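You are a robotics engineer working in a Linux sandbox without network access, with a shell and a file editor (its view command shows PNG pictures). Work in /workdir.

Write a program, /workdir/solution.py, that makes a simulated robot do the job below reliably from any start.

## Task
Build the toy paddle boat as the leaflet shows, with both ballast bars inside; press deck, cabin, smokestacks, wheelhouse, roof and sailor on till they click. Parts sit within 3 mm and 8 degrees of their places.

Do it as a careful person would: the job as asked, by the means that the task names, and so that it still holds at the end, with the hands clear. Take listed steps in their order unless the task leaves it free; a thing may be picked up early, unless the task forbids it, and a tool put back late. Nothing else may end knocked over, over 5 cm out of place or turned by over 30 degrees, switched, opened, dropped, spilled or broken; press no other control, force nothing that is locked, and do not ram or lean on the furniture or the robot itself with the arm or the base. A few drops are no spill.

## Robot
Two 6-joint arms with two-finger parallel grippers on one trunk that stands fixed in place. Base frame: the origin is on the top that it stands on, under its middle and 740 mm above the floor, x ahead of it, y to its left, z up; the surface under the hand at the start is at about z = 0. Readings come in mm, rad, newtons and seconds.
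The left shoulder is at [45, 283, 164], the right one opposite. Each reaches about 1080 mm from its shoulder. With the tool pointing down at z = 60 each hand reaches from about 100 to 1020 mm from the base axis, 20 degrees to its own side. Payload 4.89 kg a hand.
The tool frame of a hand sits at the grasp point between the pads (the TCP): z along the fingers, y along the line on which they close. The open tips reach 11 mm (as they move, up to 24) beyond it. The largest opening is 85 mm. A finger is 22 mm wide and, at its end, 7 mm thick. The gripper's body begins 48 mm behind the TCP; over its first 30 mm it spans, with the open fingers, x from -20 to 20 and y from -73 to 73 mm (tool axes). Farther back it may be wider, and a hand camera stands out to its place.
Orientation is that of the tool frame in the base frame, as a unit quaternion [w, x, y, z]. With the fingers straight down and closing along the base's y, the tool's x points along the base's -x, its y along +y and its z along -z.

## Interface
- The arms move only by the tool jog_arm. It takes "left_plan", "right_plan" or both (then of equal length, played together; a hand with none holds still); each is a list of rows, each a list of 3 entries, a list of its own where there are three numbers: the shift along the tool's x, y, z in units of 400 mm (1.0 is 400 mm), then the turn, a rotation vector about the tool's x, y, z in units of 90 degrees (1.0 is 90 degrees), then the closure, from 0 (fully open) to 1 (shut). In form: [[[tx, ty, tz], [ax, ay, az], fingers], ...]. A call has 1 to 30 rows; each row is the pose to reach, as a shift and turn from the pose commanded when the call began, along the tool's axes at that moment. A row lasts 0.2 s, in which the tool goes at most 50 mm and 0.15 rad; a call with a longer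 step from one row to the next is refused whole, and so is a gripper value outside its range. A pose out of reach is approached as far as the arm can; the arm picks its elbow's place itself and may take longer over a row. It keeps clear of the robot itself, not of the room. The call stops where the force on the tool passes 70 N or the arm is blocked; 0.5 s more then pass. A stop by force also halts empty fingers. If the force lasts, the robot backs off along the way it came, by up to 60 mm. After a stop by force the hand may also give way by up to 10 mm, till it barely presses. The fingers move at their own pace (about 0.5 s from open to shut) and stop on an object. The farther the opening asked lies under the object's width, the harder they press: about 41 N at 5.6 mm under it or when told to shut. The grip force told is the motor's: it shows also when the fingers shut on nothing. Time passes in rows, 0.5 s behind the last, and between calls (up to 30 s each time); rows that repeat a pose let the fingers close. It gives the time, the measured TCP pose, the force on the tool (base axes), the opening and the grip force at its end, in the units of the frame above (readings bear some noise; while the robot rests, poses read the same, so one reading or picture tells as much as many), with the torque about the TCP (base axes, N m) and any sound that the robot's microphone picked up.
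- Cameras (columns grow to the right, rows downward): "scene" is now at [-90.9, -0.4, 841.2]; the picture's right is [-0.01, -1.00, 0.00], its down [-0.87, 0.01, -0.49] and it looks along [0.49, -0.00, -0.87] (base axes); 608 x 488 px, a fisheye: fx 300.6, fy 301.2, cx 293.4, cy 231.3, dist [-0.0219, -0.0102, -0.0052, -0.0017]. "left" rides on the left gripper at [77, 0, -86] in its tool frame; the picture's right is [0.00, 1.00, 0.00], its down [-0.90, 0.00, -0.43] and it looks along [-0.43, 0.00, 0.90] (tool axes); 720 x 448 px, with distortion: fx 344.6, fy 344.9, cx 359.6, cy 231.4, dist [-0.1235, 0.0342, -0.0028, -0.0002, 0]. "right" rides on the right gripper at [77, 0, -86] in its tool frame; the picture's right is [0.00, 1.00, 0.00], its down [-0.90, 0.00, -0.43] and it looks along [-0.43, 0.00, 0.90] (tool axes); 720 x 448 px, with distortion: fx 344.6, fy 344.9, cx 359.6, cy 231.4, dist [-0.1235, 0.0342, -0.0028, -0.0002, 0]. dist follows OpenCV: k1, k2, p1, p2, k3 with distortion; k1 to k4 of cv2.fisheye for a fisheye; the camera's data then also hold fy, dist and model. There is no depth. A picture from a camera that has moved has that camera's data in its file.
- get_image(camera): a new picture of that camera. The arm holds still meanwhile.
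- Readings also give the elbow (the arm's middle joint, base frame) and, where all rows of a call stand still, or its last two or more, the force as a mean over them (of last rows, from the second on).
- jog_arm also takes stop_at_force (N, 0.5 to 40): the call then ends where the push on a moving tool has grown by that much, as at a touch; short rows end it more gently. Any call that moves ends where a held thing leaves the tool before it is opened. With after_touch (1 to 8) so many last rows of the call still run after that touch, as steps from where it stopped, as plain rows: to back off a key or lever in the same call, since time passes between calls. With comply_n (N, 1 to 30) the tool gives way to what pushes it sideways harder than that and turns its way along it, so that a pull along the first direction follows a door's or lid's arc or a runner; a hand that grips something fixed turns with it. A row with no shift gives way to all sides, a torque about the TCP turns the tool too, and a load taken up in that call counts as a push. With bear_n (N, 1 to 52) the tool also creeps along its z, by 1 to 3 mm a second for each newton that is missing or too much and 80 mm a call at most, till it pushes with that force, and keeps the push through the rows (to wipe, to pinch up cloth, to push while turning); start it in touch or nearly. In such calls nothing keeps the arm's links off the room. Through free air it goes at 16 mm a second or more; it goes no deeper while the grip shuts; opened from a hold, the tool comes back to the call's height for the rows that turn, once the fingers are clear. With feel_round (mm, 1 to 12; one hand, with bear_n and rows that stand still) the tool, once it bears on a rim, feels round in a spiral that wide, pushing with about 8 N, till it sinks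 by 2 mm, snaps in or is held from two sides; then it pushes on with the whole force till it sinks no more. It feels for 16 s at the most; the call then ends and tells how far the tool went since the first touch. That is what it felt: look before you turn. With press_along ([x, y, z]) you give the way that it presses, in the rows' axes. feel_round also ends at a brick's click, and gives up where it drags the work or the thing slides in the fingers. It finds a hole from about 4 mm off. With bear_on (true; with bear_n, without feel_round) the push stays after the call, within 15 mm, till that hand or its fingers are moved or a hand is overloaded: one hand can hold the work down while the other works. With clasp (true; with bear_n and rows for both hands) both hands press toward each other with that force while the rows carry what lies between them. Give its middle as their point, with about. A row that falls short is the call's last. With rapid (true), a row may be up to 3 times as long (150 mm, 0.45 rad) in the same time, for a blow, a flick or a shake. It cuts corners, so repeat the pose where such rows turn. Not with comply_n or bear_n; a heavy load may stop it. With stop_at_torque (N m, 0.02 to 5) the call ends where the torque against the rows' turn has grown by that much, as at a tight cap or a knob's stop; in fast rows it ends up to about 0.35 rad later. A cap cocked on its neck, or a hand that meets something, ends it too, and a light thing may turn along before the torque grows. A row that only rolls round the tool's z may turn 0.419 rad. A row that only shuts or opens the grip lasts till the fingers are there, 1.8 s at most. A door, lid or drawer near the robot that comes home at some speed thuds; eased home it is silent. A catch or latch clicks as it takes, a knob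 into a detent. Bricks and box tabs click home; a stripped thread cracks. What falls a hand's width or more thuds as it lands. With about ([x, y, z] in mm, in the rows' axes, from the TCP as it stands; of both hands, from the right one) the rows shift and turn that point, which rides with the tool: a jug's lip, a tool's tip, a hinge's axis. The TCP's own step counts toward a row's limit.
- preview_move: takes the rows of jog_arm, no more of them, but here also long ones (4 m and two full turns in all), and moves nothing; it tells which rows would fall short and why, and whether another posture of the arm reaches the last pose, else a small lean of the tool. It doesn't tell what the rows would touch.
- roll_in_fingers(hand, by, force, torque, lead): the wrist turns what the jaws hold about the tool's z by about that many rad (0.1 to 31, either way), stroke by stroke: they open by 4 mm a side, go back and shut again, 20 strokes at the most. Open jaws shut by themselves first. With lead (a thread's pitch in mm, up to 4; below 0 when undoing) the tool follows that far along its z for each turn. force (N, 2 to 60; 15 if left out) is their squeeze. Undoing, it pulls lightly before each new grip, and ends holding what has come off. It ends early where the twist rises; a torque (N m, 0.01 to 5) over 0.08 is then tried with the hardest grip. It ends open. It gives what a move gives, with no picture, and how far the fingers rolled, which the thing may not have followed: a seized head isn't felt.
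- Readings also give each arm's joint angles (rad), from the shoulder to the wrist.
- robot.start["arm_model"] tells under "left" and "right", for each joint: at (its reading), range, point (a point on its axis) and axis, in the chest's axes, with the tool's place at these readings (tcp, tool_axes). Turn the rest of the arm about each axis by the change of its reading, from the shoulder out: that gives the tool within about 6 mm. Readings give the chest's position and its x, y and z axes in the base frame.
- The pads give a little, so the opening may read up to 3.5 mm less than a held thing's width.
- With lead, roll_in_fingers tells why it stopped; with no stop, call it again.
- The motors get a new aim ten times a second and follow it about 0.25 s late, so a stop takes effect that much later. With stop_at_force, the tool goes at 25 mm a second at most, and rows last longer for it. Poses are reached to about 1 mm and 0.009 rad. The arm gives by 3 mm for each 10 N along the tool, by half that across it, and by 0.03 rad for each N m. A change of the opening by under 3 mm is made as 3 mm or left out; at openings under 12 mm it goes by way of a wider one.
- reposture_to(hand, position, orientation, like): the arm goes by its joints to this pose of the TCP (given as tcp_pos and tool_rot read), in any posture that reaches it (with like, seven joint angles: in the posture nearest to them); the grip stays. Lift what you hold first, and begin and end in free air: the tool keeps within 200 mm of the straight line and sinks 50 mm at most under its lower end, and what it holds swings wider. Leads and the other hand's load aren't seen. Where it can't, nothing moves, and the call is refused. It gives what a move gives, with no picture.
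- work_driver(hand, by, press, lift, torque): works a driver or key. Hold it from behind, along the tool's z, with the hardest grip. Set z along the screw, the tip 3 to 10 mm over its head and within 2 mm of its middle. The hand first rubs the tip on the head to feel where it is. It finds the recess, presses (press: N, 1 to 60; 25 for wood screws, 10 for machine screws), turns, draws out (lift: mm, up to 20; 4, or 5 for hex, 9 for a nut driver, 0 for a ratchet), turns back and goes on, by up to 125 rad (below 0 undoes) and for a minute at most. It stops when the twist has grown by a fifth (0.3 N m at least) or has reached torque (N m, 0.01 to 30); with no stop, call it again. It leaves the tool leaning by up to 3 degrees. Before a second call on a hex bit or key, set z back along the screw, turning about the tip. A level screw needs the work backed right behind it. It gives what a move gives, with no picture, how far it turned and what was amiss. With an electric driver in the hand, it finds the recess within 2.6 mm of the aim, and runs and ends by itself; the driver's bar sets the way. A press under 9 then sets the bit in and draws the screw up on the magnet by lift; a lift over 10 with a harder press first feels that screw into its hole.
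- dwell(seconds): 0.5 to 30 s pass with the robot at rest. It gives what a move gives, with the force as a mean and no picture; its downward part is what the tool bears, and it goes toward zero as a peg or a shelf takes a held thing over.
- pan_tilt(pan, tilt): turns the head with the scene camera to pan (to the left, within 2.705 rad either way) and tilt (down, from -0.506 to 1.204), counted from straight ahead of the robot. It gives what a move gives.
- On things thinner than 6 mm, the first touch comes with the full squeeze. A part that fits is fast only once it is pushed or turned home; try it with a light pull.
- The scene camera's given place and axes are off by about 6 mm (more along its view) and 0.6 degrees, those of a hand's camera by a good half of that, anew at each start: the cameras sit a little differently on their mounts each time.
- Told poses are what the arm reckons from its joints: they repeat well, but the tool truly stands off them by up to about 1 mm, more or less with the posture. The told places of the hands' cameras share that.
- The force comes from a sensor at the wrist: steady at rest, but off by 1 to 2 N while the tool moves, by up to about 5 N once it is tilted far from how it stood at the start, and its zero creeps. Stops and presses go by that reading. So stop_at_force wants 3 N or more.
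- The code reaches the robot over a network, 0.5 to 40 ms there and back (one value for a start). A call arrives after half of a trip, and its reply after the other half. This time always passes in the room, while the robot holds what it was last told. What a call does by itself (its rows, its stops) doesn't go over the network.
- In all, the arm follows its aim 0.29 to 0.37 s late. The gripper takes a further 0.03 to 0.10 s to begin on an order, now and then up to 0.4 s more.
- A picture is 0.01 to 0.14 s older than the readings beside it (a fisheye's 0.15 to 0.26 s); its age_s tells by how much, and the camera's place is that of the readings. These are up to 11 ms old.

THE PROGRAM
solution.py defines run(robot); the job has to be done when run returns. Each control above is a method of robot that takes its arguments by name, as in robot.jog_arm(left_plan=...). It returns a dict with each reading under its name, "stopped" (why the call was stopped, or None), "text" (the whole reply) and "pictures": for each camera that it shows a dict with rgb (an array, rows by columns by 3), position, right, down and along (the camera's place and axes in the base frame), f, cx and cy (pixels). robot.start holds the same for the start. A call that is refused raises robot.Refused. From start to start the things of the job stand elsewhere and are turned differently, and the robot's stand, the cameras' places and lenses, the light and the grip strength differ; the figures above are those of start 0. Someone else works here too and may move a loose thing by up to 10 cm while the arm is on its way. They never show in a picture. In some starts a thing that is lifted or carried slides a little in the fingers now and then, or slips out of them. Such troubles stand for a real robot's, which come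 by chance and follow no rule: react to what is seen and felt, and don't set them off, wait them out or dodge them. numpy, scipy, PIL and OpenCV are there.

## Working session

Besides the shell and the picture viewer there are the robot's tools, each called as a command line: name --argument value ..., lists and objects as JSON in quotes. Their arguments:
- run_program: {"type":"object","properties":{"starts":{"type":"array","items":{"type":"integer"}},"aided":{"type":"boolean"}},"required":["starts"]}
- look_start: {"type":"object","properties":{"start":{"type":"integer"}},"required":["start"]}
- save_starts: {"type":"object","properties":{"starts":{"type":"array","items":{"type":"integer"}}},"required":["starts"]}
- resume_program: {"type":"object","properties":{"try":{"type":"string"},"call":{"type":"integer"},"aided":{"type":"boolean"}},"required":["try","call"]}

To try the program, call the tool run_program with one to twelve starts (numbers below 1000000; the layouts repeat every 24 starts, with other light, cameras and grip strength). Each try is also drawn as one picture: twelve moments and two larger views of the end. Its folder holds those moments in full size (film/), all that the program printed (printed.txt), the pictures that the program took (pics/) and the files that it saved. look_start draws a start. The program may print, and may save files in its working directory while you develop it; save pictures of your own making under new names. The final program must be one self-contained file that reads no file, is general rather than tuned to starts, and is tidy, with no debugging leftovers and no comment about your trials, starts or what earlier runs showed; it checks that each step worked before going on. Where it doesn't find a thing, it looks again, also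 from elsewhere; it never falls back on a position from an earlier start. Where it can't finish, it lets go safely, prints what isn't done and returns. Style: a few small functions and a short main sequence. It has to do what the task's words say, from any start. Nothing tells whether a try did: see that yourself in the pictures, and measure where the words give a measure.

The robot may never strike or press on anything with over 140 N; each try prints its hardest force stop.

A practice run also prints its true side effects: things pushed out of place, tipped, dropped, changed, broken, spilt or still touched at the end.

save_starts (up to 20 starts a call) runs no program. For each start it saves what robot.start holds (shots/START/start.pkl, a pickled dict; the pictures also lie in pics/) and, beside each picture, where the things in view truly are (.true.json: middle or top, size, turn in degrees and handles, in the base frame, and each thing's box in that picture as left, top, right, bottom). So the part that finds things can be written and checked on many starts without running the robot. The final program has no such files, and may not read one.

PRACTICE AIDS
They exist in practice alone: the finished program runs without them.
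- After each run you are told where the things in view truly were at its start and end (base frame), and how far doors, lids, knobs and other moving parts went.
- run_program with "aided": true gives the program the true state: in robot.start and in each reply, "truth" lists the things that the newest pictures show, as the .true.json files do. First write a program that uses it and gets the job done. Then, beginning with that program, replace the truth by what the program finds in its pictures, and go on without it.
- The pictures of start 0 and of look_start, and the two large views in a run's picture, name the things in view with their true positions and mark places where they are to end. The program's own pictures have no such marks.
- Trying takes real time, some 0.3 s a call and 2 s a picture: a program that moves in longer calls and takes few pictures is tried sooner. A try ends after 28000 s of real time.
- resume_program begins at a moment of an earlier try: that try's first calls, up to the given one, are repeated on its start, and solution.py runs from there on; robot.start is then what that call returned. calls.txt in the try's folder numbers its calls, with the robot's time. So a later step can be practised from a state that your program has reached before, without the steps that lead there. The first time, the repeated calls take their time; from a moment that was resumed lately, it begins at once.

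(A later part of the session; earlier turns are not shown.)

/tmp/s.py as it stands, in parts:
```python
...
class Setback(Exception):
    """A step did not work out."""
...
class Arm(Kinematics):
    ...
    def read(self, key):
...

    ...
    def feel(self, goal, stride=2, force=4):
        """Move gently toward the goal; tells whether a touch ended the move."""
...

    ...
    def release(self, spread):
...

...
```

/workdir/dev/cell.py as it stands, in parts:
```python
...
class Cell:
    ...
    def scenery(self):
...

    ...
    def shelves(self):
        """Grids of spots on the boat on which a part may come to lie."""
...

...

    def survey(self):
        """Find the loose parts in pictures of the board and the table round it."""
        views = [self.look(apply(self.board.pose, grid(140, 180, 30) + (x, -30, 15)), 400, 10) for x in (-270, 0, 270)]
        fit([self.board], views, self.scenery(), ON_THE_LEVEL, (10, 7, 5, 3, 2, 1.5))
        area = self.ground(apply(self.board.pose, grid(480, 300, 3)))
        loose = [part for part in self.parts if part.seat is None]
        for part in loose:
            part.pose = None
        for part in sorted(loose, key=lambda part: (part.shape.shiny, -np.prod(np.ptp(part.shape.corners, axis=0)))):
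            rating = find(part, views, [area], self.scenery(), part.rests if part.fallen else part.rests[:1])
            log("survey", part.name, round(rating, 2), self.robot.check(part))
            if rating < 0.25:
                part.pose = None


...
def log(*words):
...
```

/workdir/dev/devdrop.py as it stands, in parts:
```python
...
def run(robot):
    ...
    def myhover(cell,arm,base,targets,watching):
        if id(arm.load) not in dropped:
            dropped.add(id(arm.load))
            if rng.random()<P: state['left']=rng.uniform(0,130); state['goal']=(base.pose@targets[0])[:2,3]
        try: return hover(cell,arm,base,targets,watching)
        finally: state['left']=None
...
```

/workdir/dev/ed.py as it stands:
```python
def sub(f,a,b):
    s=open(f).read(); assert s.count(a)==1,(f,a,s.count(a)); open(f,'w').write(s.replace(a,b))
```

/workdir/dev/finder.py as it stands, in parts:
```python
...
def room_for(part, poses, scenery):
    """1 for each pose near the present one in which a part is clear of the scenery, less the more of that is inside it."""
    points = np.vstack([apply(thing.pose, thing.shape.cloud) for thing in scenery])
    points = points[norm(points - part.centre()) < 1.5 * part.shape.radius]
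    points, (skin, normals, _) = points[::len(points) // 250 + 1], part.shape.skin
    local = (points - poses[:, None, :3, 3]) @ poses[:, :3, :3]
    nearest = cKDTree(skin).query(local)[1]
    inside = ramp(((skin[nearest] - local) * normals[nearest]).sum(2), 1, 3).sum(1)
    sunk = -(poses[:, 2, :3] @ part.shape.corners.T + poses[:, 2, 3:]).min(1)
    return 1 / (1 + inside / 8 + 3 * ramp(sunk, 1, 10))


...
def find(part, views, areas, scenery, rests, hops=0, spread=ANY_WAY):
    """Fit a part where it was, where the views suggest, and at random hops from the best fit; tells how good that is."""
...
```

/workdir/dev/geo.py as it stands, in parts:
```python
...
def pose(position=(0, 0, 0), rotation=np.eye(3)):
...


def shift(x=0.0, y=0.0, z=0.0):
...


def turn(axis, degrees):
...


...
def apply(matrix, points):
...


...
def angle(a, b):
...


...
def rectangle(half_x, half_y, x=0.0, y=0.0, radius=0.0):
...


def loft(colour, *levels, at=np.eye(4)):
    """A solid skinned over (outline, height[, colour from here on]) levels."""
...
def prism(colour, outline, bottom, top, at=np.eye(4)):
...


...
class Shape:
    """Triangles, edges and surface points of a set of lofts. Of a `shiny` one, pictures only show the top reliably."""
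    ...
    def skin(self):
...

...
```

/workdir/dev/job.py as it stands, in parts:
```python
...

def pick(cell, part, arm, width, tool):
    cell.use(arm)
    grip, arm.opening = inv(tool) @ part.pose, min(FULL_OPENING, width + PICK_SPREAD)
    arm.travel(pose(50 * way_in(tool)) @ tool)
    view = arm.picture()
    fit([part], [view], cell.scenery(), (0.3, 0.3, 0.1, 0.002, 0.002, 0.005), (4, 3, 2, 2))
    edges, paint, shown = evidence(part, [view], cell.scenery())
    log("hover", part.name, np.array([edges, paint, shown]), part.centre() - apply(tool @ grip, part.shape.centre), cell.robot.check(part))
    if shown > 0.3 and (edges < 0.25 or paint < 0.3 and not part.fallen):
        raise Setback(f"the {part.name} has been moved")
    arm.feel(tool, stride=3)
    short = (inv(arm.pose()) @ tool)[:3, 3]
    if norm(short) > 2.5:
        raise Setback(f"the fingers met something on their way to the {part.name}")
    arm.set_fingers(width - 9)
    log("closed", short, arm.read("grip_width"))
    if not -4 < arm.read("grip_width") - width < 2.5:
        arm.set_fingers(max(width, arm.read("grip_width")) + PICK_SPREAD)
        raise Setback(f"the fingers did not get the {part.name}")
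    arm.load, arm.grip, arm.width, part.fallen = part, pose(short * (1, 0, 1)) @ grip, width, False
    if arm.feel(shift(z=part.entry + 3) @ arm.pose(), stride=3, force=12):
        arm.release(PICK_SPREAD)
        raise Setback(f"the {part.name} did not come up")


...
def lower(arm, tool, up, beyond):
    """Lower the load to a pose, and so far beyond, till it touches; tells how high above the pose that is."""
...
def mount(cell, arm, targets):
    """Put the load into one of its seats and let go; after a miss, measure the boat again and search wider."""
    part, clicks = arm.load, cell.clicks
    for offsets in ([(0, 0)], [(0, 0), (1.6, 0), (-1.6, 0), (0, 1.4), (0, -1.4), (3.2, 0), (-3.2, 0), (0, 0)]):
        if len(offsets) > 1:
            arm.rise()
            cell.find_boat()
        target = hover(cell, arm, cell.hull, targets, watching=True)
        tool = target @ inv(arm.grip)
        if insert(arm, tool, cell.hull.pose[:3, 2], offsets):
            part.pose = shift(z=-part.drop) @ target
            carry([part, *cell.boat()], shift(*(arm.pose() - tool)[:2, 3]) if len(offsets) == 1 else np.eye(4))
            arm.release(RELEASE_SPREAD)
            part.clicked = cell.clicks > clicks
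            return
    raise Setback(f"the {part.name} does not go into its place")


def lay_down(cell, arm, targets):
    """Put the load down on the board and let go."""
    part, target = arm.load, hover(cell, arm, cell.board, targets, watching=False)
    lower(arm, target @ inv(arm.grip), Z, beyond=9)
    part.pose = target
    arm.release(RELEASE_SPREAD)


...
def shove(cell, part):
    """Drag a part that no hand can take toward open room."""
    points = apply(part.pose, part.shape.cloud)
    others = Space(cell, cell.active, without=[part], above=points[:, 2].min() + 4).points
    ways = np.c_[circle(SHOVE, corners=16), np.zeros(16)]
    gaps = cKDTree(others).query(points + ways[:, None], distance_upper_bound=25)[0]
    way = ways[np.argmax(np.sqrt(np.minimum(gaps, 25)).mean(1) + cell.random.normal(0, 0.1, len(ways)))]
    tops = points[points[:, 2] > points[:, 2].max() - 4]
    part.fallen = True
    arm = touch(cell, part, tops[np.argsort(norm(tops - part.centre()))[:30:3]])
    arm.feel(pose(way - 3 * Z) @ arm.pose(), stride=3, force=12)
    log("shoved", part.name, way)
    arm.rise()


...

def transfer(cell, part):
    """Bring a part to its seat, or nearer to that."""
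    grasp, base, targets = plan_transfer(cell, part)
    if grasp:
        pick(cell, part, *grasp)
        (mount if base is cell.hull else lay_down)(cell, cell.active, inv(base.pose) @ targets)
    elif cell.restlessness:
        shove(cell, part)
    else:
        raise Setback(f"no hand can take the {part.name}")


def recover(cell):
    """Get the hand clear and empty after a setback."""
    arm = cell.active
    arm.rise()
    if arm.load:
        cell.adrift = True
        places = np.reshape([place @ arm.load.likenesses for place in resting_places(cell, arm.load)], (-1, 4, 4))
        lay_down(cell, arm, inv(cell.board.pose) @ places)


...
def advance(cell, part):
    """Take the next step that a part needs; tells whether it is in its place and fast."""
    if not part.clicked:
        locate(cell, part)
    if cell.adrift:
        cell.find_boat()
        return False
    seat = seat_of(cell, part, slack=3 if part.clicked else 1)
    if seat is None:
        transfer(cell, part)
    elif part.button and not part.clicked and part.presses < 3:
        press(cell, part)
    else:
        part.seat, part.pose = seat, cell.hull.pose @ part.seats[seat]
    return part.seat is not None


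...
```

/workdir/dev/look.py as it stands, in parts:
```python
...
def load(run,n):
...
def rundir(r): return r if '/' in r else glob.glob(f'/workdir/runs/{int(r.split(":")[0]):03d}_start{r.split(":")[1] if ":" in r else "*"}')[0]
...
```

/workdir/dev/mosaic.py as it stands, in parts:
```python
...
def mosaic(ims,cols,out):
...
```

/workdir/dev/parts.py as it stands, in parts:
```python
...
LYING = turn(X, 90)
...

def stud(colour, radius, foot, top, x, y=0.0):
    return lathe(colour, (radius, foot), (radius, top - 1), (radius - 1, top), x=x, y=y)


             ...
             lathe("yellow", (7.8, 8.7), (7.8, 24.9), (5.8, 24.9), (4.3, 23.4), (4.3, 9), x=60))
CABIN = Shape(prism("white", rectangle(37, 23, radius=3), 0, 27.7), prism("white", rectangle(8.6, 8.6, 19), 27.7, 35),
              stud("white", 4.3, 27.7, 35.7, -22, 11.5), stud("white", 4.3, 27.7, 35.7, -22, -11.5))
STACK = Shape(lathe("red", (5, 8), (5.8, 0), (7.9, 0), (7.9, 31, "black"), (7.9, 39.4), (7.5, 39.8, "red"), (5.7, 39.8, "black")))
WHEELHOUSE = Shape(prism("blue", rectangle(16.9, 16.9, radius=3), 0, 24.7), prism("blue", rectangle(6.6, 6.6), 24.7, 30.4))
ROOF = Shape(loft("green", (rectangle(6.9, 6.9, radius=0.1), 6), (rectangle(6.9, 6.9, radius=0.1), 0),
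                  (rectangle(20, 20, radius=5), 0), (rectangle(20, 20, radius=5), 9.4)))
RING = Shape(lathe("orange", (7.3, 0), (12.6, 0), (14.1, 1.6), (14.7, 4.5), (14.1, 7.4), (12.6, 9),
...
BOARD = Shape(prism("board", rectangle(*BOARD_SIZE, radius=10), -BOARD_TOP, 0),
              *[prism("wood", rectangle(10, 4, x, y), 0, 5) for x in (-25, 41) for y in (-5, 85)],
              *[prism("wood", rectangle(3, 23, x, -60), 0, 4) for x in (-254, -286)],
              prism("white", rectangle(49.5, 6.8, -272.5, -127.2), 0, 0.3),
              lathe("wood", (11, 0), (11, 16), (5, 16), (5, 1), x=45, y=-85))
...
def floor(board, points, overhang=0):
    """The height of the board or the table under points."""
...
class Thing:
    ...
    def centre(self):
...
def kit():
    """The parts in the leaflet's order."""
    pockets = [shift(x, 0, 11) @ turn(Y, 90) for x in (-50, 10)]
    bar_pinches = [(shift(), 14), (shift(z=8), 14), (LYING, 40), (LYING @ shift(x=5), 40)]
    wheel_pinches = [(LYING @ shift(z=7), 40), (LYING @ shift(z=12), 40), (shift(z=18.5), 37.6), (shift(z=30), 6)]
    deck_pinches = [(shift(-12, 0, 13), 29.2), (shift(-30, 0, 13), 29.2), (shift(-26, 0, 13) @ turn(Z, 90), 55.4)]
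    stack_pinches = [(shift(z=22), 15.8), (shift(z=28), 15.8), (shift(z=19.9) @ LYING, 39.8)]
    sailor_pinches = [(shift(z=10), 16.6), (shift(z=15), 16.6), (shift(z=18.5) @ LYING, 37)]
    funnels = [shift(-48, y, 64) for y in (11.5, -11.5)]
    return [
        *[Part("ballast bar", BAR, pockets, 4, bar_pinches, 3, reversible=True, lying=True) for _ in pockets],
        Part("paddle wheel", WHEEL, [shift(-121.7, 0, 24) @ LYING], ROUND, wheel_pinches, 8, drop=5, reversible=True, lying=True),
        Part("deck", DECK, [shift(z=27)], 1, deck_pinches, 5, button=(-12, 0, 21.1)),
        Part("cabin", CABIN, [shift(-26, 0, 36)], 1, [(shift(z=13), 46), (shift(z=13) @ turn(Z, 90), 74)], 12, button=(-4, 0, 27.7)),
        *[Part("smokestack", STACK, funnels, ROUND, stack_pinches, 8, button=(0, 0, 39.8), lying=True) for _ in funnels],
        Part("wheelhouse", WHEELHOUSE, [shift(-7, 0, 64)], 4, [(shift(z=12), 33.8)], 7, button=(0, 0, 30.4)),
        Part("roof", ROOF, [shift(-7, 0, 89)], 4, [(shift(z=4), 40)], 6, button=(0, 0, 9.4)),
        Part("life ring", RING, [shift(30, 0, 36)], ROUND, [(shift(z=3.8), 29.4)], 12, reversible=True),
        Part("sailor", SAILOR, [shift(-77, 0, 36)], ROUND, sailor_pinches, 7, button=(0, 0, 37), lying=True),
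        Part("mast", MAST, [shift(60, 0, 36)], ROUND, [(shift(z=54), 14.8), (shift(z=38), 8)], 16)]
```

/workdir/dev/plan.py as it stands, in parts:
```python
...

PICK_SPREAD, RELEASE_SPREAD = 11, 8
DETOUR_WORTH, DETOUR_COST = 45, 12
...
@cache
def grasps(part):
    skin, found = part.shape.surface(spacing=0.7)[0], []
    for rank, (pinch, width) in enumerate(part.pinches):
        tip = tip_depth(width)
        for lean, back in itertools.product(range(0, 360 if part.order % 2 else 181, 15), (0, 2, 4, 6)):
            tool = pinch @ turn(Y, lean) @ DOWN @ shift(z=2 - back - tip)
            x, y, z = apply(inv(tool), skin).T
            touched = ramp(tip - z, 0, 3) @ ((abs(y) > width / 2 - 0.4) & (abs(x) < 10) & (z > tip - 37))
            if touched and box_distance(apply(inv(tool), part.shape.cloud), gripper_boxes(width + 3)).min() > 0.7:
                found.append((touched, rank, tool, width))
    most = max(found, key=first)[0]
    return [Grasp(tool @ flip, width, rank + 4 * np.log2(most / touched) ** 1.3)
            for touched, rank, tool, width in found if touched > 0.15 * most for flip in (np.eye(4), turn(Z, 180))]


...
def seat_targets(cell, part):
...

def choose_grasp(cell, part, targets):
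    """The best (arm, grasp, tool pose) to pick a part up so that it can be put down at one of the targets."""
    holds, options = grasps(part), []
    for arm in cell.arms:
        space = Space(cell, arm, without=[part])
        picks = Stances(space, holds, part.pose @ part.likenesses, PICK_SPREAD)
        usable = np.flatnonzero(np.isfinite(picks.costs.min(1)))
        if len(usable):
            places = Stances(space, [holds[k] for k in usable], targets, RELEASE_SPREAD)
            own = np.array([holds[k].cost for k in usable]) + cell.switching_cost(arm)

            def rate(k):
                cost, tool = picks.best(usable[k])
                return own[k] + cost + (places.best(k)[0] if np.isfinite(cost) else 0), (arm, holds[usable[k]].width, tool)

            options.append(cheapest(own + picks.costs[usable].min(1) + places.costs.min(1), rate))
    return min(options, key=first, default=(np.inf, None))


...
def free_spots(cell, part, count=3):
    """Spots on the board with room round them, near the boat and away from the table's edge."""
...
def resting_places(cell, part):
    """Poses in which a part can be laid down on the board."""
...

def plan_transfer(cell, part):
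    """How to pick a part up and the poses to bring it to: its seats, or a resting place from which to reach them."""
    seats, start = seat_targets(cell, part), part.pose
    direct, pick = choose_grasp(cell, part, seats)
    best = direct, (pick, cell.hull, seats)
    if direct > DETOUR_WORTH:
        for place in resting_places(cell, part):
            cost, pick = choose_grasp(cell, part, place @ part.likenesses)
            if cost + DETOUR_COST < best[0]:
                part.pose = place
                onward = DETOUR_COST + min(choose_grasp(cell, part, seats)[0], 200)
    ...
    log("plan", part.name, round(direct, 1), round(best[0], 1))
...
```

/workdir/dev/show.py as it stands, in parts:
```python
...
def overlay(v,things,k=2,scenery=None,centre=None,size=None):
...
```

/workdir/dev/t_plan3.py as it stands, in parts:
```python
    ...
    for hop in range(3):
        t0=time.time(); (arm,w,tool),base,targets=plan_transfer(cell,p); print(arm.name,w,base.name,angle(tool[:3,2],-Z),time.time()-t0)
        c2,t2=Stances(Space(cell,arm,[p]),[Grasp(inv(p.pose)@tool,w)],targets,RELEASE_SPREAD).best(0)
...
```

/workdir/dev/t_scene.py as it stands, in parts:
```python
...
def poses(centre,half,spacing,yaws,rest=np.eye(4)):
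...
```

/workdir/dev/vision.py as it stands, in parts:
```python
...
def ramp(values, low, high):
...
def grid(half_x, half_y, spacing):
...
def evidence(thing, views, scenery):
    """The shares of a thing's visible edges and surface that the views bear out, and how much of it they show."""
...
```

View /workdir/v/a.png

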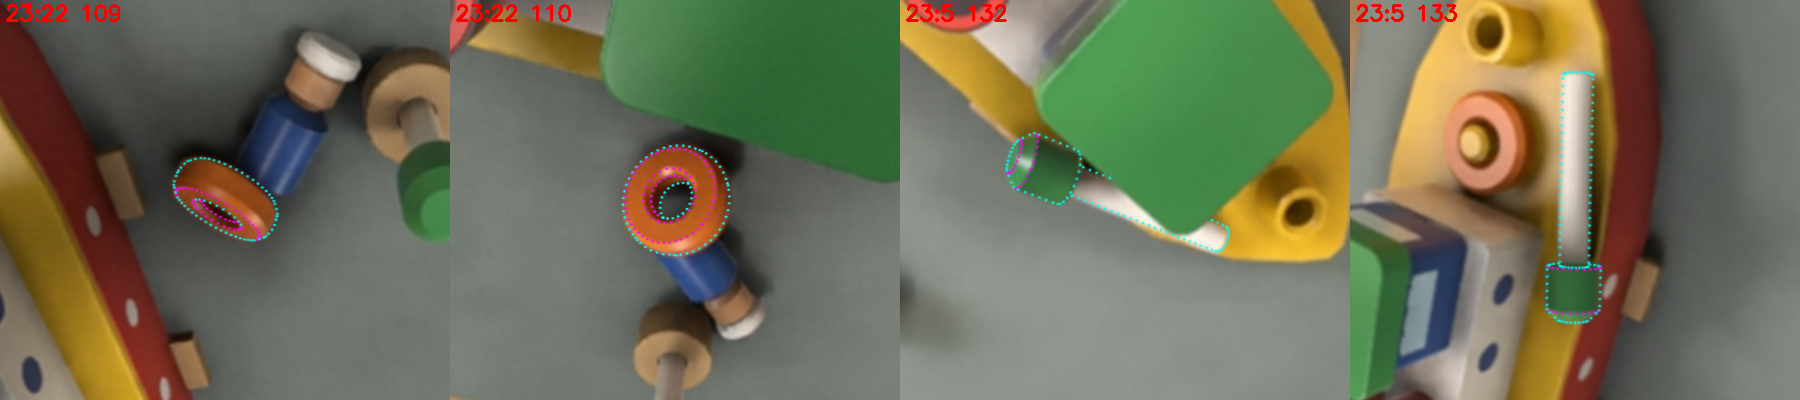

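```bash
cd /workdir/dev && python - <<'E'
from ed import sub
sub('parts.py','''def stud(colour''','''def cap(colour, outer, height, socket, depth):
    """A rounded block with a square-cornered socket in its underside."""
    outer, socket = rectangle(*outer[:2], radius=outer[2]), rectangle(*socket, radius=0.1)
    return loft(colour, (socket, depth), (socket, 0), (outer, 0), (outer, height))


def stud(colour''')
sub('parts.py','CABIN = Shape(prism("white", rectangle(37, 23, radius=3), 0, 27.7),','CABIN = Shape(cap("white", (37, 23, 3), 27.7, (28.2, 15.1), 13),')
sub('parts.py','WHEELHOUSE = Shape(prism("blue", rectangle(16.9, 16.9, radius=3), 0, 24.7),','WHEELHOUSE = Shape(cap("blue", (16.9, 16.9, 3), 24.7, (9, 9), 8),')
sub('parts.py','''ROOF = Shape(loft("green", (rectangle(6.9, 6.9, radius=0.1), 6), (rectangle(6.9, 6.9, radius=0.1), 0),
                  (rectangle(20, 20, radius=5), 0), (rectangle(20, 20, radius=5), 9.4)))''','ROOF = Shape(cap("green", (20, 20, 5), 9.4, (6.9, 6.9), 6))')
sub('parts.py','''    funnels = [''','''    roof_pinches = [(shift(z=4), 40), (shift(y=12, z=4.7) @ LYING, 9.4)]
    ring_pinches = [(shift(z=3.8), 29.4), (shift(y=6, z=4.5) @ LYING, 9)]
    mast_pinches = [(shift(z=54), 14.8), (shift(z=38), 8), (shift(z=22), 8), (shift(z=8), 8), (shift(z=33) @ LYING, 66)]
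    funnels = [''')
sub('parts.py','4, [(shift(z=4), 40)], 6,','4, roof_pinches, 6,')
sub('parts.py','ROUND, [(shift(z=3.8), 29.4)], 12,','ROUND, ring_pinches, 12,')
sub('parts.py','ROUND, [(shift(z=54), 14.8), (shift(z=38), 8)], 16)','ROUND, mast_pinches, 16)')

sub('finder.py','''    """1 for each pose near the present one in which a part is clear of the scenery, less the more of that is inside it."""''',
'''    """How well a part could lie at each pose near its own: 1 if it touches the scenery and doesn't reach into it."""''')
sub('finder.py','''    nearest = cKDTree(skin).query(local)[1]
    inside = ramp(((skin[nearest] - local) * normals[nearest]).sum(2), 1, 3).sum(1)
    sunk = -(poses[:, 2, :3] @ part.shape.corners.T + poses[:, 2, 3:]).min(1)
    return 1 / (1 + inside / 8 + 3 * ramp(sunk, 1, 10))''','''    gaps, nearest = cKDTree(skin).query(local)
    inside = ramp(((skin[nearest] - local) * normals[nearest]).sum(2), 1, 3).sum(1)
    body = skin[::len(skin) // 200 + 1] @ poses[:, :3, :3].transpose(0, 2, 1) + poses[:, None, :3, 3]
    height = (body[..., 2] - floor(next(thing for thing in scenery if thing.shape is BOARD), body, overhang=-2)).min(1)
    return 1 / (1 + inside / 8 + 3 * ramp(height, -2, -11) + ramp(np.minimum(height, gaps.min(1, initial=10)), 4, 8))''')

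sub('cell.py','''    def survey(self):
        """Find the loose parts in pictures of the board and the table round it."""''','''    def survey(self, known=None):
        """Find the loose parts, but for a known one, in pictures of the board and the table round it."""''')
sub('cell.py','if part.seat is None]\n        for part in loose:','if part.seat is None and part is not known]\n        for part in loose:')
sub('cell.py','find(part, views, [area], self.scenery(), part.rests if','find(part, views, [area] + self.shelves() * part.fallen, self.scenery(), part.rests if')

sub('plan.py','PICK_SPREAD, RELEASE_SPREAD = 11, 8','PICK_SPREAD, RELEASE_SPREAD, TIGHT_SPREAD = 11, 8, 6')
sub('plan.py','''def choose_grasp(cell, part, targets):
    """The best (arm, grasp, tool pose) to pick''','''def choose_grasp(cell, part, targets, spread):
    """The best (arm, width, tool pose) to pick''')
sub('plan.py','part.pose @ part.likenesses, PICK_SPREAD)','part.pose @ part.likenesses, spread)')
s=open('plan.py').read()
a=s.index('def plan_transfer(')
s=s[:a]+'''def plan_transfer(cell, part, spread):
    """How to pick a part up and where to bring it: to its seats, else to a rest from which to reach them, else into the open."""
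    seats, start = seat_targets(cell, part), part.pose
    direct, pick = choose_grasp(cell, part, seats, spread)
    best = direct, (pick, cell.hull, seats)
    if direct > DETOUR_WORTH:
        for place in resting_places(cell, part):
            cost, pick = choose_grasp(cell, part, place @ part.likenesses, spread)
            if cost + DETOUR_COST < best[0]:
                part.pose = place
                onward = DETOUR_COST + min(choose_grasp(cell, part, seats, PICK_SPREAD)[0], 200)
                best, part.pose = min(best, (cost + onward, (pick, cell.board, place @ part.likenesses)), key=first), start
    if np.isinf(best[0]):
        as_it_lies = pose(-np.r_[part.centre()[:2], apply(start, part.shape.corners)[:, 2].min() - 1]) @ start
        places = [pose(spot) @ turn(Z, yaw) @ as_it_lies for spot in free_spots(cell, part) for yaw in range(0, 360, 60)]
        places = np.reshape(np.reshape(places, (-1, 1, 4, 4)) @ part.likenesses, (-1, 4, 4))
        cost, pick = choose_grasp(cell, part, places, spread)
        best = cost, (pick, cell.board, places)
    log("plan", part.name, round(direct, 1), round(best[0], 1), spread)
    return best[1] if np.isfinite(best[0]) else None
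'''
open('plan.py','w').write(s)

s=open('job.py').read()
a=s.index('def transfer('); b=s.index('def recover(')
s=s[:a]+'''def transfer(cell, part):
    """Bring a part to its seat, or nearer to that."""
    for spread in (PICK_SPREAD, TIGHT_SPREAD):
        if spread == TIGHT_SPREAD:
            cell.survey(known=part)
        if plan := plan_transfer(cell, part, spread):
            grasp, base, targets = plan
            pick(cell, part, *grasp, spread)
            return (mount if base is cell.hull else lay_down)(cell, cell.active, inv(base.pose) @ targets)
    if not cell.restlessness:
        raise Setback(f"no hand can take the {part.name}")
    shove(cell, part)


'''+s[b:]
open('job.py','w').write(s)
sub('job.py','def pick(cell, part, arm, width, tool):','def pick(cell, part, arm, width, tool, spread):')
sub('job.py','min(FULL_OPENING, width + PICK_SPREAD)','min(FULL_OPENING, width + spread)')
sub('job.py','max(width, arm.read("grip_width")) + PICK_SPREAD)','max(width, arm.read("grip_width")) + spread)')
sub('job.py','''        arm.release(PICK_SPREAD)
        raise Setback(f"the {part.name} did not come up")''','''        arm.release(spread)
        raise Setback(f"the {part.name} did not come up")''')
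sub('job.py','''    lower(arm, target @ inv(arm.grip), Z, beyond=9)
    part.pose = target
''','''    height = lower(arm, target @ inv(arm.grip), Z, beyond=9)
    part.pose, part.fallen = target, abs(height) > 3 or not any(angle(target[2, :3], rest[2, :3]) < 3 for rest in part.rests[:1] @ part.likenesses)
''')
sub('job.py','''    arm.feel(pose(way - 3 * Z) @ arm.pose(), stride=3, force=12)
''','''    arm.feel(shift(z=-3) @ arm.pose(), stride=1, force=5)
    arm.feel(pose(way - 2 * Z) @ arm.pose(), stride=3, force=12)
''')
E
grep -n "part.pose, part.fallen = target" job.py; sed -i 's/plan_transfer(cell,p)/plan_transfer(cell,p,int(sys.argv[4]) if len(sys.argv)>4 else 11)/' t_plan3.py; grep -n "plan_transfer" t_*.py | cut -c1-150; sed -n 30,40p t_plan.py
```

```text
179:    part.pose, part.fallen = target, abs(height) > 3 or not any(angle(target[2, :3], rest[2, :3]) < 3 for rest in part.rests[:1] @ part.likenesses)
t_plan2.py:15:                try: (arm,w,tool),base,targets=plan_transfer(cell,p)
t_plan3.py:16:        t0=time.time(); (arm,w,tool),base,targets=plan_transfer(cell,p,int(sys.argv[4]) if len(sys.argv)>4 else 11); print(arm.name,w,ba
        if p.pose is None: line+=f' {p.name[-5:]}:?'; continue
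        cost,o=choose_grasp(cell,p,seat_targets(cell,p))
        if np.isinf(cost): line+=f' {p.name[-5:]}:NONE'
        else:
            arm,w,tool=o; cell.active=arm
            c2,t2=Stances(Space(cell,arm,[p]),[Grasp(inv(p.pose)@tool,w)],seat_targets(cell,p),RELEASE_SPREAD).best(0)
            tip=apply(inv(p.pose)@tool,[0,0,tip_depth(w)])
            line+=f' {p.name[-5:]}:{arm.name[0].upper()}{cost:.0f}/{angle(tool[:3,2],-Z):.0f}/{angle(t2[:3,2],-Z):.0f}'+(str(tip) if len(sys.argv)<4 else '')
        k=[q.seat for q in cell.parts if q.seats is p.seats].count(0)
        p.seat=k; p.pose=cell.hull.pose@p.seats[k]
    print(n,f'{time.time()-t0:.0f}s',line,flush=True)
```

```bash
cd /workdir/dev && export OMP_NUM_THREADS=1; python - <<'E'
from ed import sub
sub('job.py','abs(height) > 3 or not any(angle(target[2, :3], rest[2, :3]) < 3 for rest in part.rests[:1] @ part.likenesses)','abs(height) > 3 or 0.05 < abs(target[2, 2]) < 0.998')
E
cat > t_g.py <<'E'
from plan import *
for p in kit()[1:]:
    G=grasps(p); print(p.name,len(G),{w:round(min(g.cost for g in G if g.width==w),1) for w in {g.width for g in G}})
E
python t_g.py; python - <<'E'
from ed import sub
sub('plan.py','    most = max(found, key=first)[0]\n','    most = max(touched for touched, rank, *_ in found if rank == 0)\n')
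sub('plan.py','np.log2(most / touched) ** 1.3','np.log2(max(1, most / touched)) ** 1.3')
E
python t_g.py; for a in "23:5 132 11 6" "23:5 136 11" "23:22 109 9" "23:22 113 9 6"; do echo $a; timeout 250 python t_plan3.py $a 2>&1 | grep -E "^plan|^left|^right|Error"; done
```

```text
ballast bar 258 {40: np.float64(11.2), 14: np.float64(1.0)}
paddle wheel 82 {40: np.float64(0.0)}
deck 44 {29.2: np.float64(12.2), 55.4: np.float64(2.0)}
cabin 384 {74: np.float64(3.3), 46: np.float64(0.0)}
smokestack 270 {39.8: np.float64(4.4), 15.8: np.float64(1.0)}
smokestack 270 {39.8: np.float64(4.4), 15.8: np.float64(1.0)}
wheelhouse 104 {33.8: np.float64(0.0)}
roof 164 {40: np.float64(8.1), 9.4: np.float64(1.0)}
life ring 88 {9: np.float64(1.0)}
sailor 240 {16.6: np.float64(2.2), 37: np.float64(2.0)}
mast 230 {8: np.float64(1.0), 66: np.float64(11.7), 14.8: np.float64(6.2)}
ballast bar 290 {40: np.float64(8.4), 14: np.float64(0.0)}
paddle wheel 82 {40: np.float64(0.0)}
deck 84 {29.2: np.float64(0.0), 55.4: np.float64(2.0)}
cabin 384 {74: np.float64(3.3), 46: np.float64(0.0)}
smokestack 280 {39.8: np.float64(3.0), 15.8: np.float64(0.0)}
smokestack 280 {39.8: np.float64(3.0), 15.8: np.float64(0.0)}
wheelhouse 104 {33.8: np.float64(0.0)}
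roof 194 {40: np.float64(0.0), 9.4: np.float64(1.0)}
life ring 146 {9: np.float64(1.0), 29.4: np.float64(0.0)}
sailor 262 {16.6: np.float64(0.0), 37: np.float64(2.0)}
mast 292 {8: np.float64(1.0), 66: np.float64(4.7), 14.8: np.float64(0.0)}
23:5 132 11 6
plan mast 39.0 39.0 6
right 14.8 hull 47.91355483833525 0.988623857498169
23:5 136 11
plan mast inf 52.1 11
right 14.8 board 11.93735654295767 3.5260133743286133
plan mast 19.9 19.9 11
right 14.8 hull 30.000000000198472 0.1171572208404541
23:22 109 9
plan life ring inf 12.7 11
left 29.4 board 13.850118226589277 1.509941577911377
plan life ring 21.4 21.4 11
left 29.4 hull 32.56809230450924 0.6782844066619873
23:22 113 9 6
plan life ring inf inf 6
TypeError: cannot unpack non-iterable NoneType object
```

```bash
cd /workdir/dev && export OMP_NUM_THREADS=1; python - <<'E'
from ed import sub
sub('plan.py','    most = max(touched for touched, rank, *_ in found if rank == 0)\n','    most = max(touched for touched, rank, *_ in found if rank < 3)\n')
sub('parts.py','''    roof_pinches = [(shift(z=4), 40), (shift(y=12, z=4.7) @ LYING, 9.4)]
    ring_pinches = [(shift(z=3.8), 29.4), (shift(y=6, z=4.5) @ LYING, 9)]
    mast_pinches = [(shift(z=54), 14.8), (shift(z=38), 8), (shift(z=22), 8), (shift(z=8), 8), (shift(z=33) @ LYING, 66)]
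''','''    mast_pinches = [(shift(z=54), 14.8), (shift(z=38), 8)]
''')
sub('parts.py','4, roof_pinches, 6,','4, [(shift(z=4), 40)], 6,')
sub('parts.py','ROUND, ring_pinches, 12,','ROUND, [(shift(z=3.8), 29.4)], 12,')
sub('plan.py','    most = max(touched for touched, rank, *_ in found if rank < 3)\n','    most = max(found, key=first)[0]\n')
sub('plan.py','np.log2(max(1, most / touched)) ** 1.3','np.log2(most / touched) ** 1.3')
E
python t_g.py | tail -1; python - <<'E'
from ed import sub
sub('parts.py','[(shift(z=54), 14.8), (shift(z=38), 8)]\n','[(shift(z=54), 14.8), (shift(z=38), 8), (shift(z=12), 8)]\n')
E
python t_g.py | tail -1; for a in "23:5 132 11 6" "23:5 136 11" "23:22 109 9" ; do echo $a; timeout 250 python t_plan3.py $a 2>&1 | grep -E "^plan|^left|^right|Error"; done; grep -h -A1 "^hover mast" ../runs/022_*/log.txt | head -1;  grep -h "^closed" ../runs/022_start2[457]/log.txt | awk '{printf "%s ",$NF}'
```

```text
mast 80 {8: np.float64(1.0), 14.8: np.float64(6.2)}
mast 140 {8: np.float64(1.0), 14.8: np.float64(6.2)}
23:5 132 11 6
plan mast inf inf 6
TypeError: cannot unpack non-iterable NoneType object
23:5 136 11
plan mast inf 68.2 11
right 14.8 board 11.93735654295767 1.5908560752868652
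plan mast 27.7 27.7 11
right 14.8 hull 30.000000000198472 0.047513484954833984
23:22 109 9
plan life ring inf 12.7 11
left 29.4 board 13.850118226589277 1.5013267993927002
plan life ring 21.4 21.4 11
left 29.4 hull 32.56809230450924 0.8989143371582031
hover mast [0.72 0.81 0.75] [-0.14  0.11  0.02] ERR [0.  0.1 0. ]
13.9 13.9 39.9 56.1 45.9 15.5 15.5 34.0 39.9 28.4 16.8 16.8 14.9 14.0 14.0 40.0 56.0 46.0 15.6 15.6 34.0 40.0 28.1 16.8 14.8 4.9 13.9 13.9 40.0 56.0 46.1 40.0 15.7 15.7 33.9 40.0 28.1 16.8 16.8 14.8 
```

```bash
cd /workdir/dev && export OMP_NUM_THREADS=1; cat > t_exam.py <<'E'
"""t_exam.py RUN:START idx pair... : find() for a fallen part"""
from look import *
np.set_printoptions(precision=2,suppress=True,linewidth=200)
run=rundir(sys.argv[1]); idx=int(sys.argv[2]); ims=[]
for pair in sys.argv[3:]:
    L=[load(run,int(n)) for n in pair.split(',')]; views=[v for v,_ in L]; things=L[-1][1]; part=things[3+idx]; part.fallen=True
    T=[t['centre'] for t in views[0].p['truth'] if part.name.split()[-1] in t['name']]
    sc=[t for t in things if t.pose is not None]; size=part.shape.radius
    area=part.centre()+grid(40+2*size,40+2*size,2); area=area*(1,1,0)+floor(things[0],area)[...,None]*Z
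    r=find(part,views,[area]+[apply(things[2].pose,grid(100,50,2)+z*Z) for z in (4,36)],sc,part.rests,hops=14)
    print(pair,round(r,2),part.centre(),part.pose[2,:3],T,np.array(evidence(part,views,sc)))
    for v in views[:2]: ims.append(overlay(v,[part],3 if size<35 else 2 if size<60 else 1,sc,part.centre(),(450,400)))
mosaic(ims,4,'/workdir/v/a.png')
E
python t_exam.py 23:12 4 60,61 65,66 75,76 81,82
```

```text
60,61 0.73 [327.32 -29.33  32.92] [0.01 1.   0.06] [[327.0, -29.0, 33.0]] [0.73 0.92 0.7 ]
65,66 0.66 [418.49 234.36  31.91] [-0.  1. -0.] [[419.0, 234.0, 32.0]] [0.74 0.69 0.74]
75,76 0.82 [ 242.87 -151.56   26.69] [ 0.    0.01 -1.  ] [[243.0, -152.0, 27.0]] [0.82 0.95 0.87]
81,82 0.88 [427.12 230.28  26.82] [ 0.01 -0.   -1.  ] [[427.0, 230.0, 27.0]] [0.88 0.91 0.86]
```

View /workdir/v/a.png

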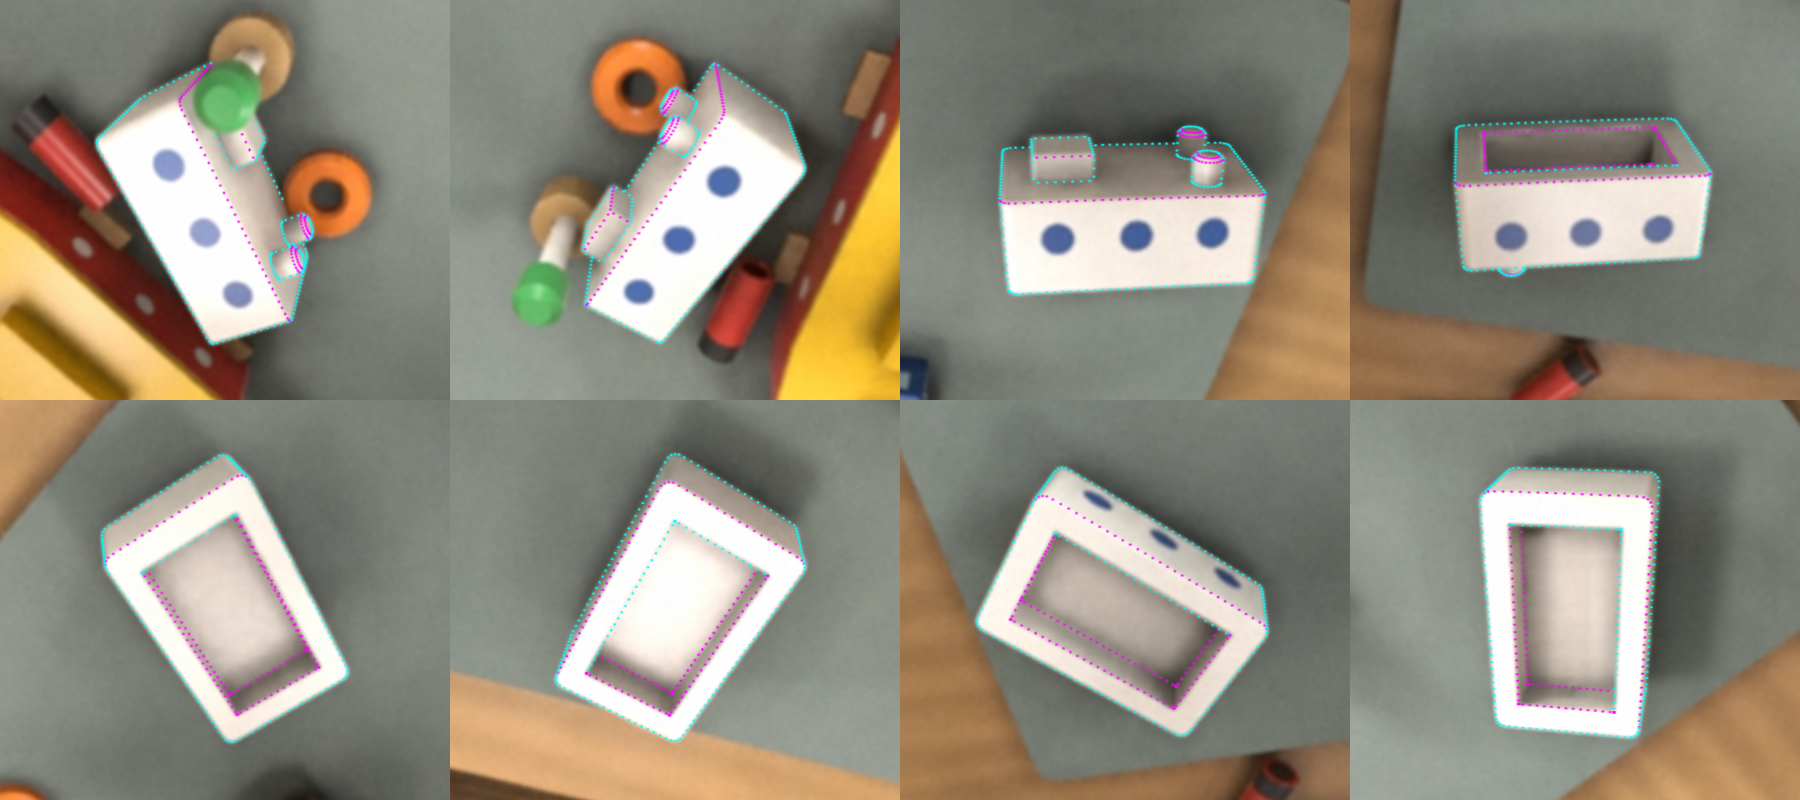

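```bash
cd /workdir/dev && export OMP_NUM_THREADS=1; python - <<'E'
from ed import sub
sub('plan.py','def grasps(part):\n','def grasps(part, least):\n    """The ways to hold a part in which the pads touch at least this share of what they do in the best one."""\n')
sub('plan.py','if touched > 0.15 * most','if touched > least * most')
sub('plan.py','holds, options = grasps(part), []','holds, options = grasps(part, 0.05 if spread == TIGHT_SPREAD else 0.15), []')
sub('job.py','arm.load, arm.grip, arm.width, part.fallen = part, pose(short * (1, 0, 1)) @ grip, width, False','arm.load, arm.grip, arm.width = part, pose(short * (1, 0, 1)) @ grip, width')
sub('job.py','            part.pose = shift(z=-part.drop) @ target\n','            part.pose, part.fallen = shift(z=-part.drop) @ target, False\n')
sub('job.py','part.pose, part.fallen = target, abs(height) > 3 or 0.05 < abs(target[2, 2]) < 0.998','part.pose, part.fallen = target, part.fallen or abs(height) > 3 or 0.05 < abs(target[2, 2]) < 0.998')
E
sed -i 's/grasps(p)/grasps(p,0.05)/' t_g.py t_why.py; for a in "23:5 132 11 6" ; do echo $a; timeout 250 python t_plan3.py $a 2>&1 | grep -E "^plan|^left|^right|Error"; done; grep -n "fallen" job.py cell.py | cut -c1-170
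```

```text
23:5 132 11 6
plan mast 49.2 49.2 6
right 14.8 hull 47.91355483833525 7.241063833236694
job.py:23:        rating = find(part, views, areas, cell.scenery(), part.rests if part.fallen else part.rests[:1], hops=14)
job.py:24:    if part.fallen and rating > HINTED and seated[0] < CERTAIN and (rating < CERTAIN or cell.over_hull(part)):
job.py:53:        if not part.fallen and examine(cell, part):
job.py:55:        part.fallen = True
job.py:61:        part.pose, part.fallen = None, True
job.py:82:    if shown > 0.3 and (edges < 0.25 or paint < 0.3 and not part.fallen):
job.py:167:            part.pose, part.fallen = shift(z=-part.drop) @ target, False
job.py:179:    part.pose, part.fallen = target, part.fallen or abs(height) > 3 or 0.05 < abs(target[2, 2]) < 0.998
job.py:212:    part.fallen = True
cell.py:210:            rating = find(part, views, [area] + self.shelves() * part.fallen, self.scenery(), part.rests if part.fallen else part.rests[:1])
```

```bash
cd /workdir/dev && python - <<'E'
from ed import sub
sub('job.py','        part.seat, part.pose = seat, cell.hull.pose @ part.seats[seat]\n','        part.seat, part.pose, part.fallen = seat, cell.hull.pose @ part.seats[seat], False\n')
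sub('devdrop.py','rng.uniform(0,130)','rng.uniform(0,80)')
sub('devdrop.py','P=0.45','P=0.55')
E
cp devdrop.py ../solution.py; python -c "import job"
```

```text
(no output)
```

run_program --starts '[2,9,16,21]' --aided true

```text
start 2: the program ran to its end; ended at 1479 s after 661 calls; force stops 0; side effects: none; picture: runs/024_start2/film.png
truly, at the start (base frame, mm): steel ballast bar middle [235.0, -88.0, 16.0], turned 23.0 degrees; steel ballast bar middle [281.0, -121.0, 16.0], turned -27.0 degrees; paddle wheel middle [198.0, -170.0, 28.0], turned 45.0 degrees; toy life ring middle [378.0, -30.0, 14.0], turned -74.0 degrees; boat mast middle [438.0, 35.0, 42.0], turned 45.0 degrees; boat deck middle [132.0, -31.0, 22.0], turned 45.0 degrees; boat cabin middle [595.0, 339.0, 23.0], turned -16.0 degrees; boat smokestack middle [479.0, 211.0, 17.0], turned 113.0 degrees; boat smokestack middle [532.0, 273.0, 17.0], turned -2.0 degrees; boat wheelhouse middle [512.0, 175.0, 25.0], turned -154.0 degrees; wheelhouse roof middle [465.0, 354.0, 14.0], turned -134.0 degrees; toy sailor middle [519.0, 56.0, 17.0], turned 150.0 degrees; paddle boat leaflet middle [154.0, 242.0, 133.0], turned 48.0 degrees; paddle boat hull middle [333.0, 107.0, 25.0], turned 45.0 degrees; paddle boat work board middle [346.0, 64.0, 13.0], turned 45.0 degrees
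truly, at the end (base frame, mm): steel ballast bar middle [359.0, 133.0, 20.0], turned 45.0 degrees; steel ballast bar middle [316.0, 90.0, 20.0], turned 46.0 degrees; paddle wheel middle [265.0, 39.0, 33.0], turned 45.0 degrees; toy life ring middle [372.0, 147.0, 50.0], turned -113.0 degrees; boat mast middle [394.0, 168.0, 78.0], turned 59.0 degrees; boat deck middle [352.0, 126.0, 49.0], turned 45.0 degrees; boat cabin middle [333.0, 107.0, 63.0], turned 45.0 degrees; boat smokestack middle [326.0, 84.0, 93.0], turned -74.0 degrees; boat smokestack middle [309.0, 100.0, 93.0], turned 106.0 degrees; boat wheelhouse middle [346.0, 121.0, 89.0], turned -135.0 degrees; wheelhouse roof middle [346.0, 121.0, 103.0], turned -45.0 degrees; toy sailor middle [297.0, 71.0, 64.0], turned -161.0 degrees
Setback: the ballast bar slipped out of the fingers.
Setback: the paddle wheel slipped out of the fingers.
Setback: the cabin slipped out of the fingers.
Setback: the smokestack slipped out of the fingers.
Setback: the mast slipped out of the fingers.

start 9: the program ran to its end; ended at 1881 s after 836 calls; force stops 0; side effects: none; picture: runs/024_start9/film.png
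truly, at the start (base frame, mm): steel ballast bar middle [222.0, -78.0, 16.0], turned -105.0 degrees; steel ballast bar middle [350.0, 37.0, 16.0], turned -137.0 degrees; paddle wheel middle [198.0, -170.0, 28.0], turned 45.0 degrees; toy life ring middle [345.0, -64.0, 14.0], turned -97.0 degrees; boat mast middle [438.0, 35.0, 42.0], turned 45.0 degrees; boat deck middle [132.0, -31.0, 22.0], turned 45.0 degrees; boat cabin middle [582.0, 289.0, 27.0], turned -25.0 degrees; boat smokestack middle [410.0, 69.0, 17.0], turned -124.0 degrees; boat smokestack middle [619.0, 175.0, 17.0], turned 75.0 degrees; boat wheelhouse middle [479.0, 106.0, 25.0], turned -36.0 degrees; wheelhouse roof middle [682.0, 215.0, 12.0], turned -12.0 degrees; toy sailor middle [510.0, 35.0, 17.0], turned 171.0 degrees; paddle boat leaflet middle [157.0, 240.0, 133.0], turned 44.0 degrees; paddle boat hull middle [333.0, 107.0, 25.0], turned 45.0 degrees; paddle boat work board middle [346.0, 64.0, 13.0], turned 45.0 degrees
truly, at the end (base frame, mm): steel ballast bar middle [357.0, 130.0, 23.0], turned -134.0 degrees; paddle wheel middle [264.0, 37.0, 36.0], turned -155.0 degrees; toy life ring middle [484.0, 159.0, 23.0], turned 164.0 degrees; boat mast middle [439.0, 35.0, 42.0], turned 45.0 degrees; boat deck middle [352.0, 123.0, 52.0], turned 46.0 degrees; boat cabin middle [334.0, 103.0, 66.0], turned 46.0 degrees; boat smokestack middle [312.0, 93.0, 97.0], turned 134.0 degrees; boat smokestack middle [328.0, 77.0, 95.0], turned -100.0 degrees; boat wheelhouse middle [348.0, 115.0, 92.0], turned -134.0 degrees; wheelhouse roof middle [349.0, 114.0, 106.0], turned 136.0 degrees; toy sailor middle [510.0, 35.0, 17.0], turned 171.0 degrees
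Setback: the paddle wheel slipped out of the fingers.
Setback: the deck slipped out of the fingers.
Setback: the fingers did not get the smokestack.
Setback: the wheelhouse slipped out of the fingers.
Setback: the life ring slipped out of the fingers.
Not done: the life ring is not in its place.
Not done: the sailor is not in its place.
Not done: the mast is not in its place.

start 16: the program ran to its end; ended at 1700 s after 723 calls; force stops 0; side effects: none; picture: runs/024_start16/film.png
truly, at the start (base frame, mm): steel ballast bar middle [235.0, -118.0, 16.0], turned -50.0 degrees; steel ballast bar middle [272.0, -156.0, 16.0], turned -176.0 degrees; paddle wheel middle [198.0, -241.0, 28.0], turned 45.0 degrees; toy life ring middle [364.0, -117.0, 14.0], turned -35.0 degrees; boat mast middle [438.0, -35.0, 42.0], turned 45.0 degrees; boat deck middle [132.0, -102.0, 22.0], turned 45.0 degrees; boat cabin middle [576.0, 180.0, 27.0], turned 63.0 degrees; boat smokestack middle [462.0, -8.0, 17.0], turned -121.0 degrees; boat smokestack middle [659.0, 116.0, 17.0], turned -173.0 degrees; boat wheelhouse middle [518.0, 95.0, 25.0], turned 75.0 degrees; wheelhouse roof middle [597.0, 54.0, 14.0], turned 19.0 degrees; toy sailor middle [473.0, -152.0, 9.0], turned -66.0 degrees; paddle boat leaflet middle [228.0, 249.0, 133.0], turned 45.0 degrees; paddle boat hull middle [333.0, 36.0, 25.0], turned 45.0 degrees; paddle boat work board middle [346.0, -7.0, 13.0], turned 45.0 degrees
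truly, at the end (base frame, mm): steel ballast bar middle [314.0, 18.0, 20.0], turned 44.0 degrees; paddle wheel middle [262.0, -33.0, 33.0], turned 44.0 degrees; boat mast middle [392.0, 94.0, 78.0], turned -120.0 degrees; boat deck middle [350.0, 53.0, 49.0], turned 44.0 degrees; boat cabin middle [331.0, 34.0, 63.0], turned 44.0 degrees; boat smokestack middle [307.0, 27.0, 93.0], turned -58.0 degrees; boat smokestack middle [323.0, 11.0, 93.0], turned -57.0 degrees; boat wheelhouse middle [344.0, 47.0, 89.0], turned 134.0 degrees; wheelhouse roof middle [344.0, 47.0, 103.0], turned 44.0 degrees; toy sailor middle [294.0, -1.0, 64.0], turned -117.0 degrees
Setback: the ballast bar slipped out of the fingers.
Setback: the paddle wheel slipped out of the fingers.
Setback: the deck slipped out of the fingers.
Setback: the cabin slipped out of the fingers.
Setback: the smokestack slipped out of the fingers.
Setback: the life ring slipped out of the fingers.
Setback: the sailor slipped out of the fingers.
Setback: the mast slipped out of the fingers.

start 21: the program ran to its end; ended at 1954 s after 842 calls; force stops 0; side effects: none; picture: runs/024_start21/film.png
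truly, at the start (base frame, mm): steel ballast bar middle [246.0, -116.0, 16.0], turned -85.0 degrees; steel ballast bar middle [325.0, -102.0, 16.0], turned 28.0 degrees; paddle wheel middle [198.0, -241.0, 28.0], turned 45.0 degrees; toy life ring middle [272.0, -167.0, 14.0], turned -175.0 degrees; boat mast middle [438.0, -35.0, 42.0], turned 45.0 degrees; boat deck middle [132.0, -102.0, 22.0], turned 45.0 degrees; boat cabin middle [445.0, 251.0, 27.0], turned 118.0 degrees; boat smokestack middle [402.0, -96.0, 17.0], turned 15.0 degrees; boat smokestack middle [615.0, 140.0, 17.0], turned -166.0 degrees; boat wheelhouse middle [436.0, 33.0, 25.0], turned -27.0 degrees; wheelhouse roof middle [586.0, 226.0, 14.0], turned 61.0 degrees; toy sailor middle [559.0, 35.0, 18.0], turned 92.0 degrees; paddle boat leaflet middle [178.0, 236.0, 133.0], turned 39.0 degrees; paddle boat hull middle [333.0, 36.0, 25.0], turned 45.0 degrees; paddle boat work board middle [346.0, -7.0, 13.0], turned 45.0 degrees
truly, at the end (base frame, mm): paddle wheel middle [264.0, -33.0, 33.0], turned 45.0 degrees; boat mast middle [392.0, 96.0, 78.0], turned 59.0 degrees; boat deck middle [350.0, 54.0, 49.0], turned 45.0 degrees; boat cabin middle [331.0, 35.0, 63.0], turned 45.0 degrees; boat smokestack middle [308.0, 27.0, 93.0], turned 35.0 degrees; boat smokestack middle [324.0, 11.0, 93.0], turned -67.0 degrees; boat wheelhouse middle [345.0, 48.0, 89.0], turned -45.0 degrees; wheelhouse roof middle [345.0, 48.0, 103.0], turned -135.0 degrees; toy sailor middle [295.0, -2.0, 64.0], turned -161.0 degrees
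Setback: the ballast bar slipped out of the fingers.
Setback: the cabin slipped out of the fingers.
Setback: the smokestack slipped out of the fingers.
Setback: the smokestack slipped out of the fingers.
Setback: the wheelhouse slipped out of the fingers.
Setback: the roof slipped out of the fingers.
Setback: the roof does not go into its place.
```

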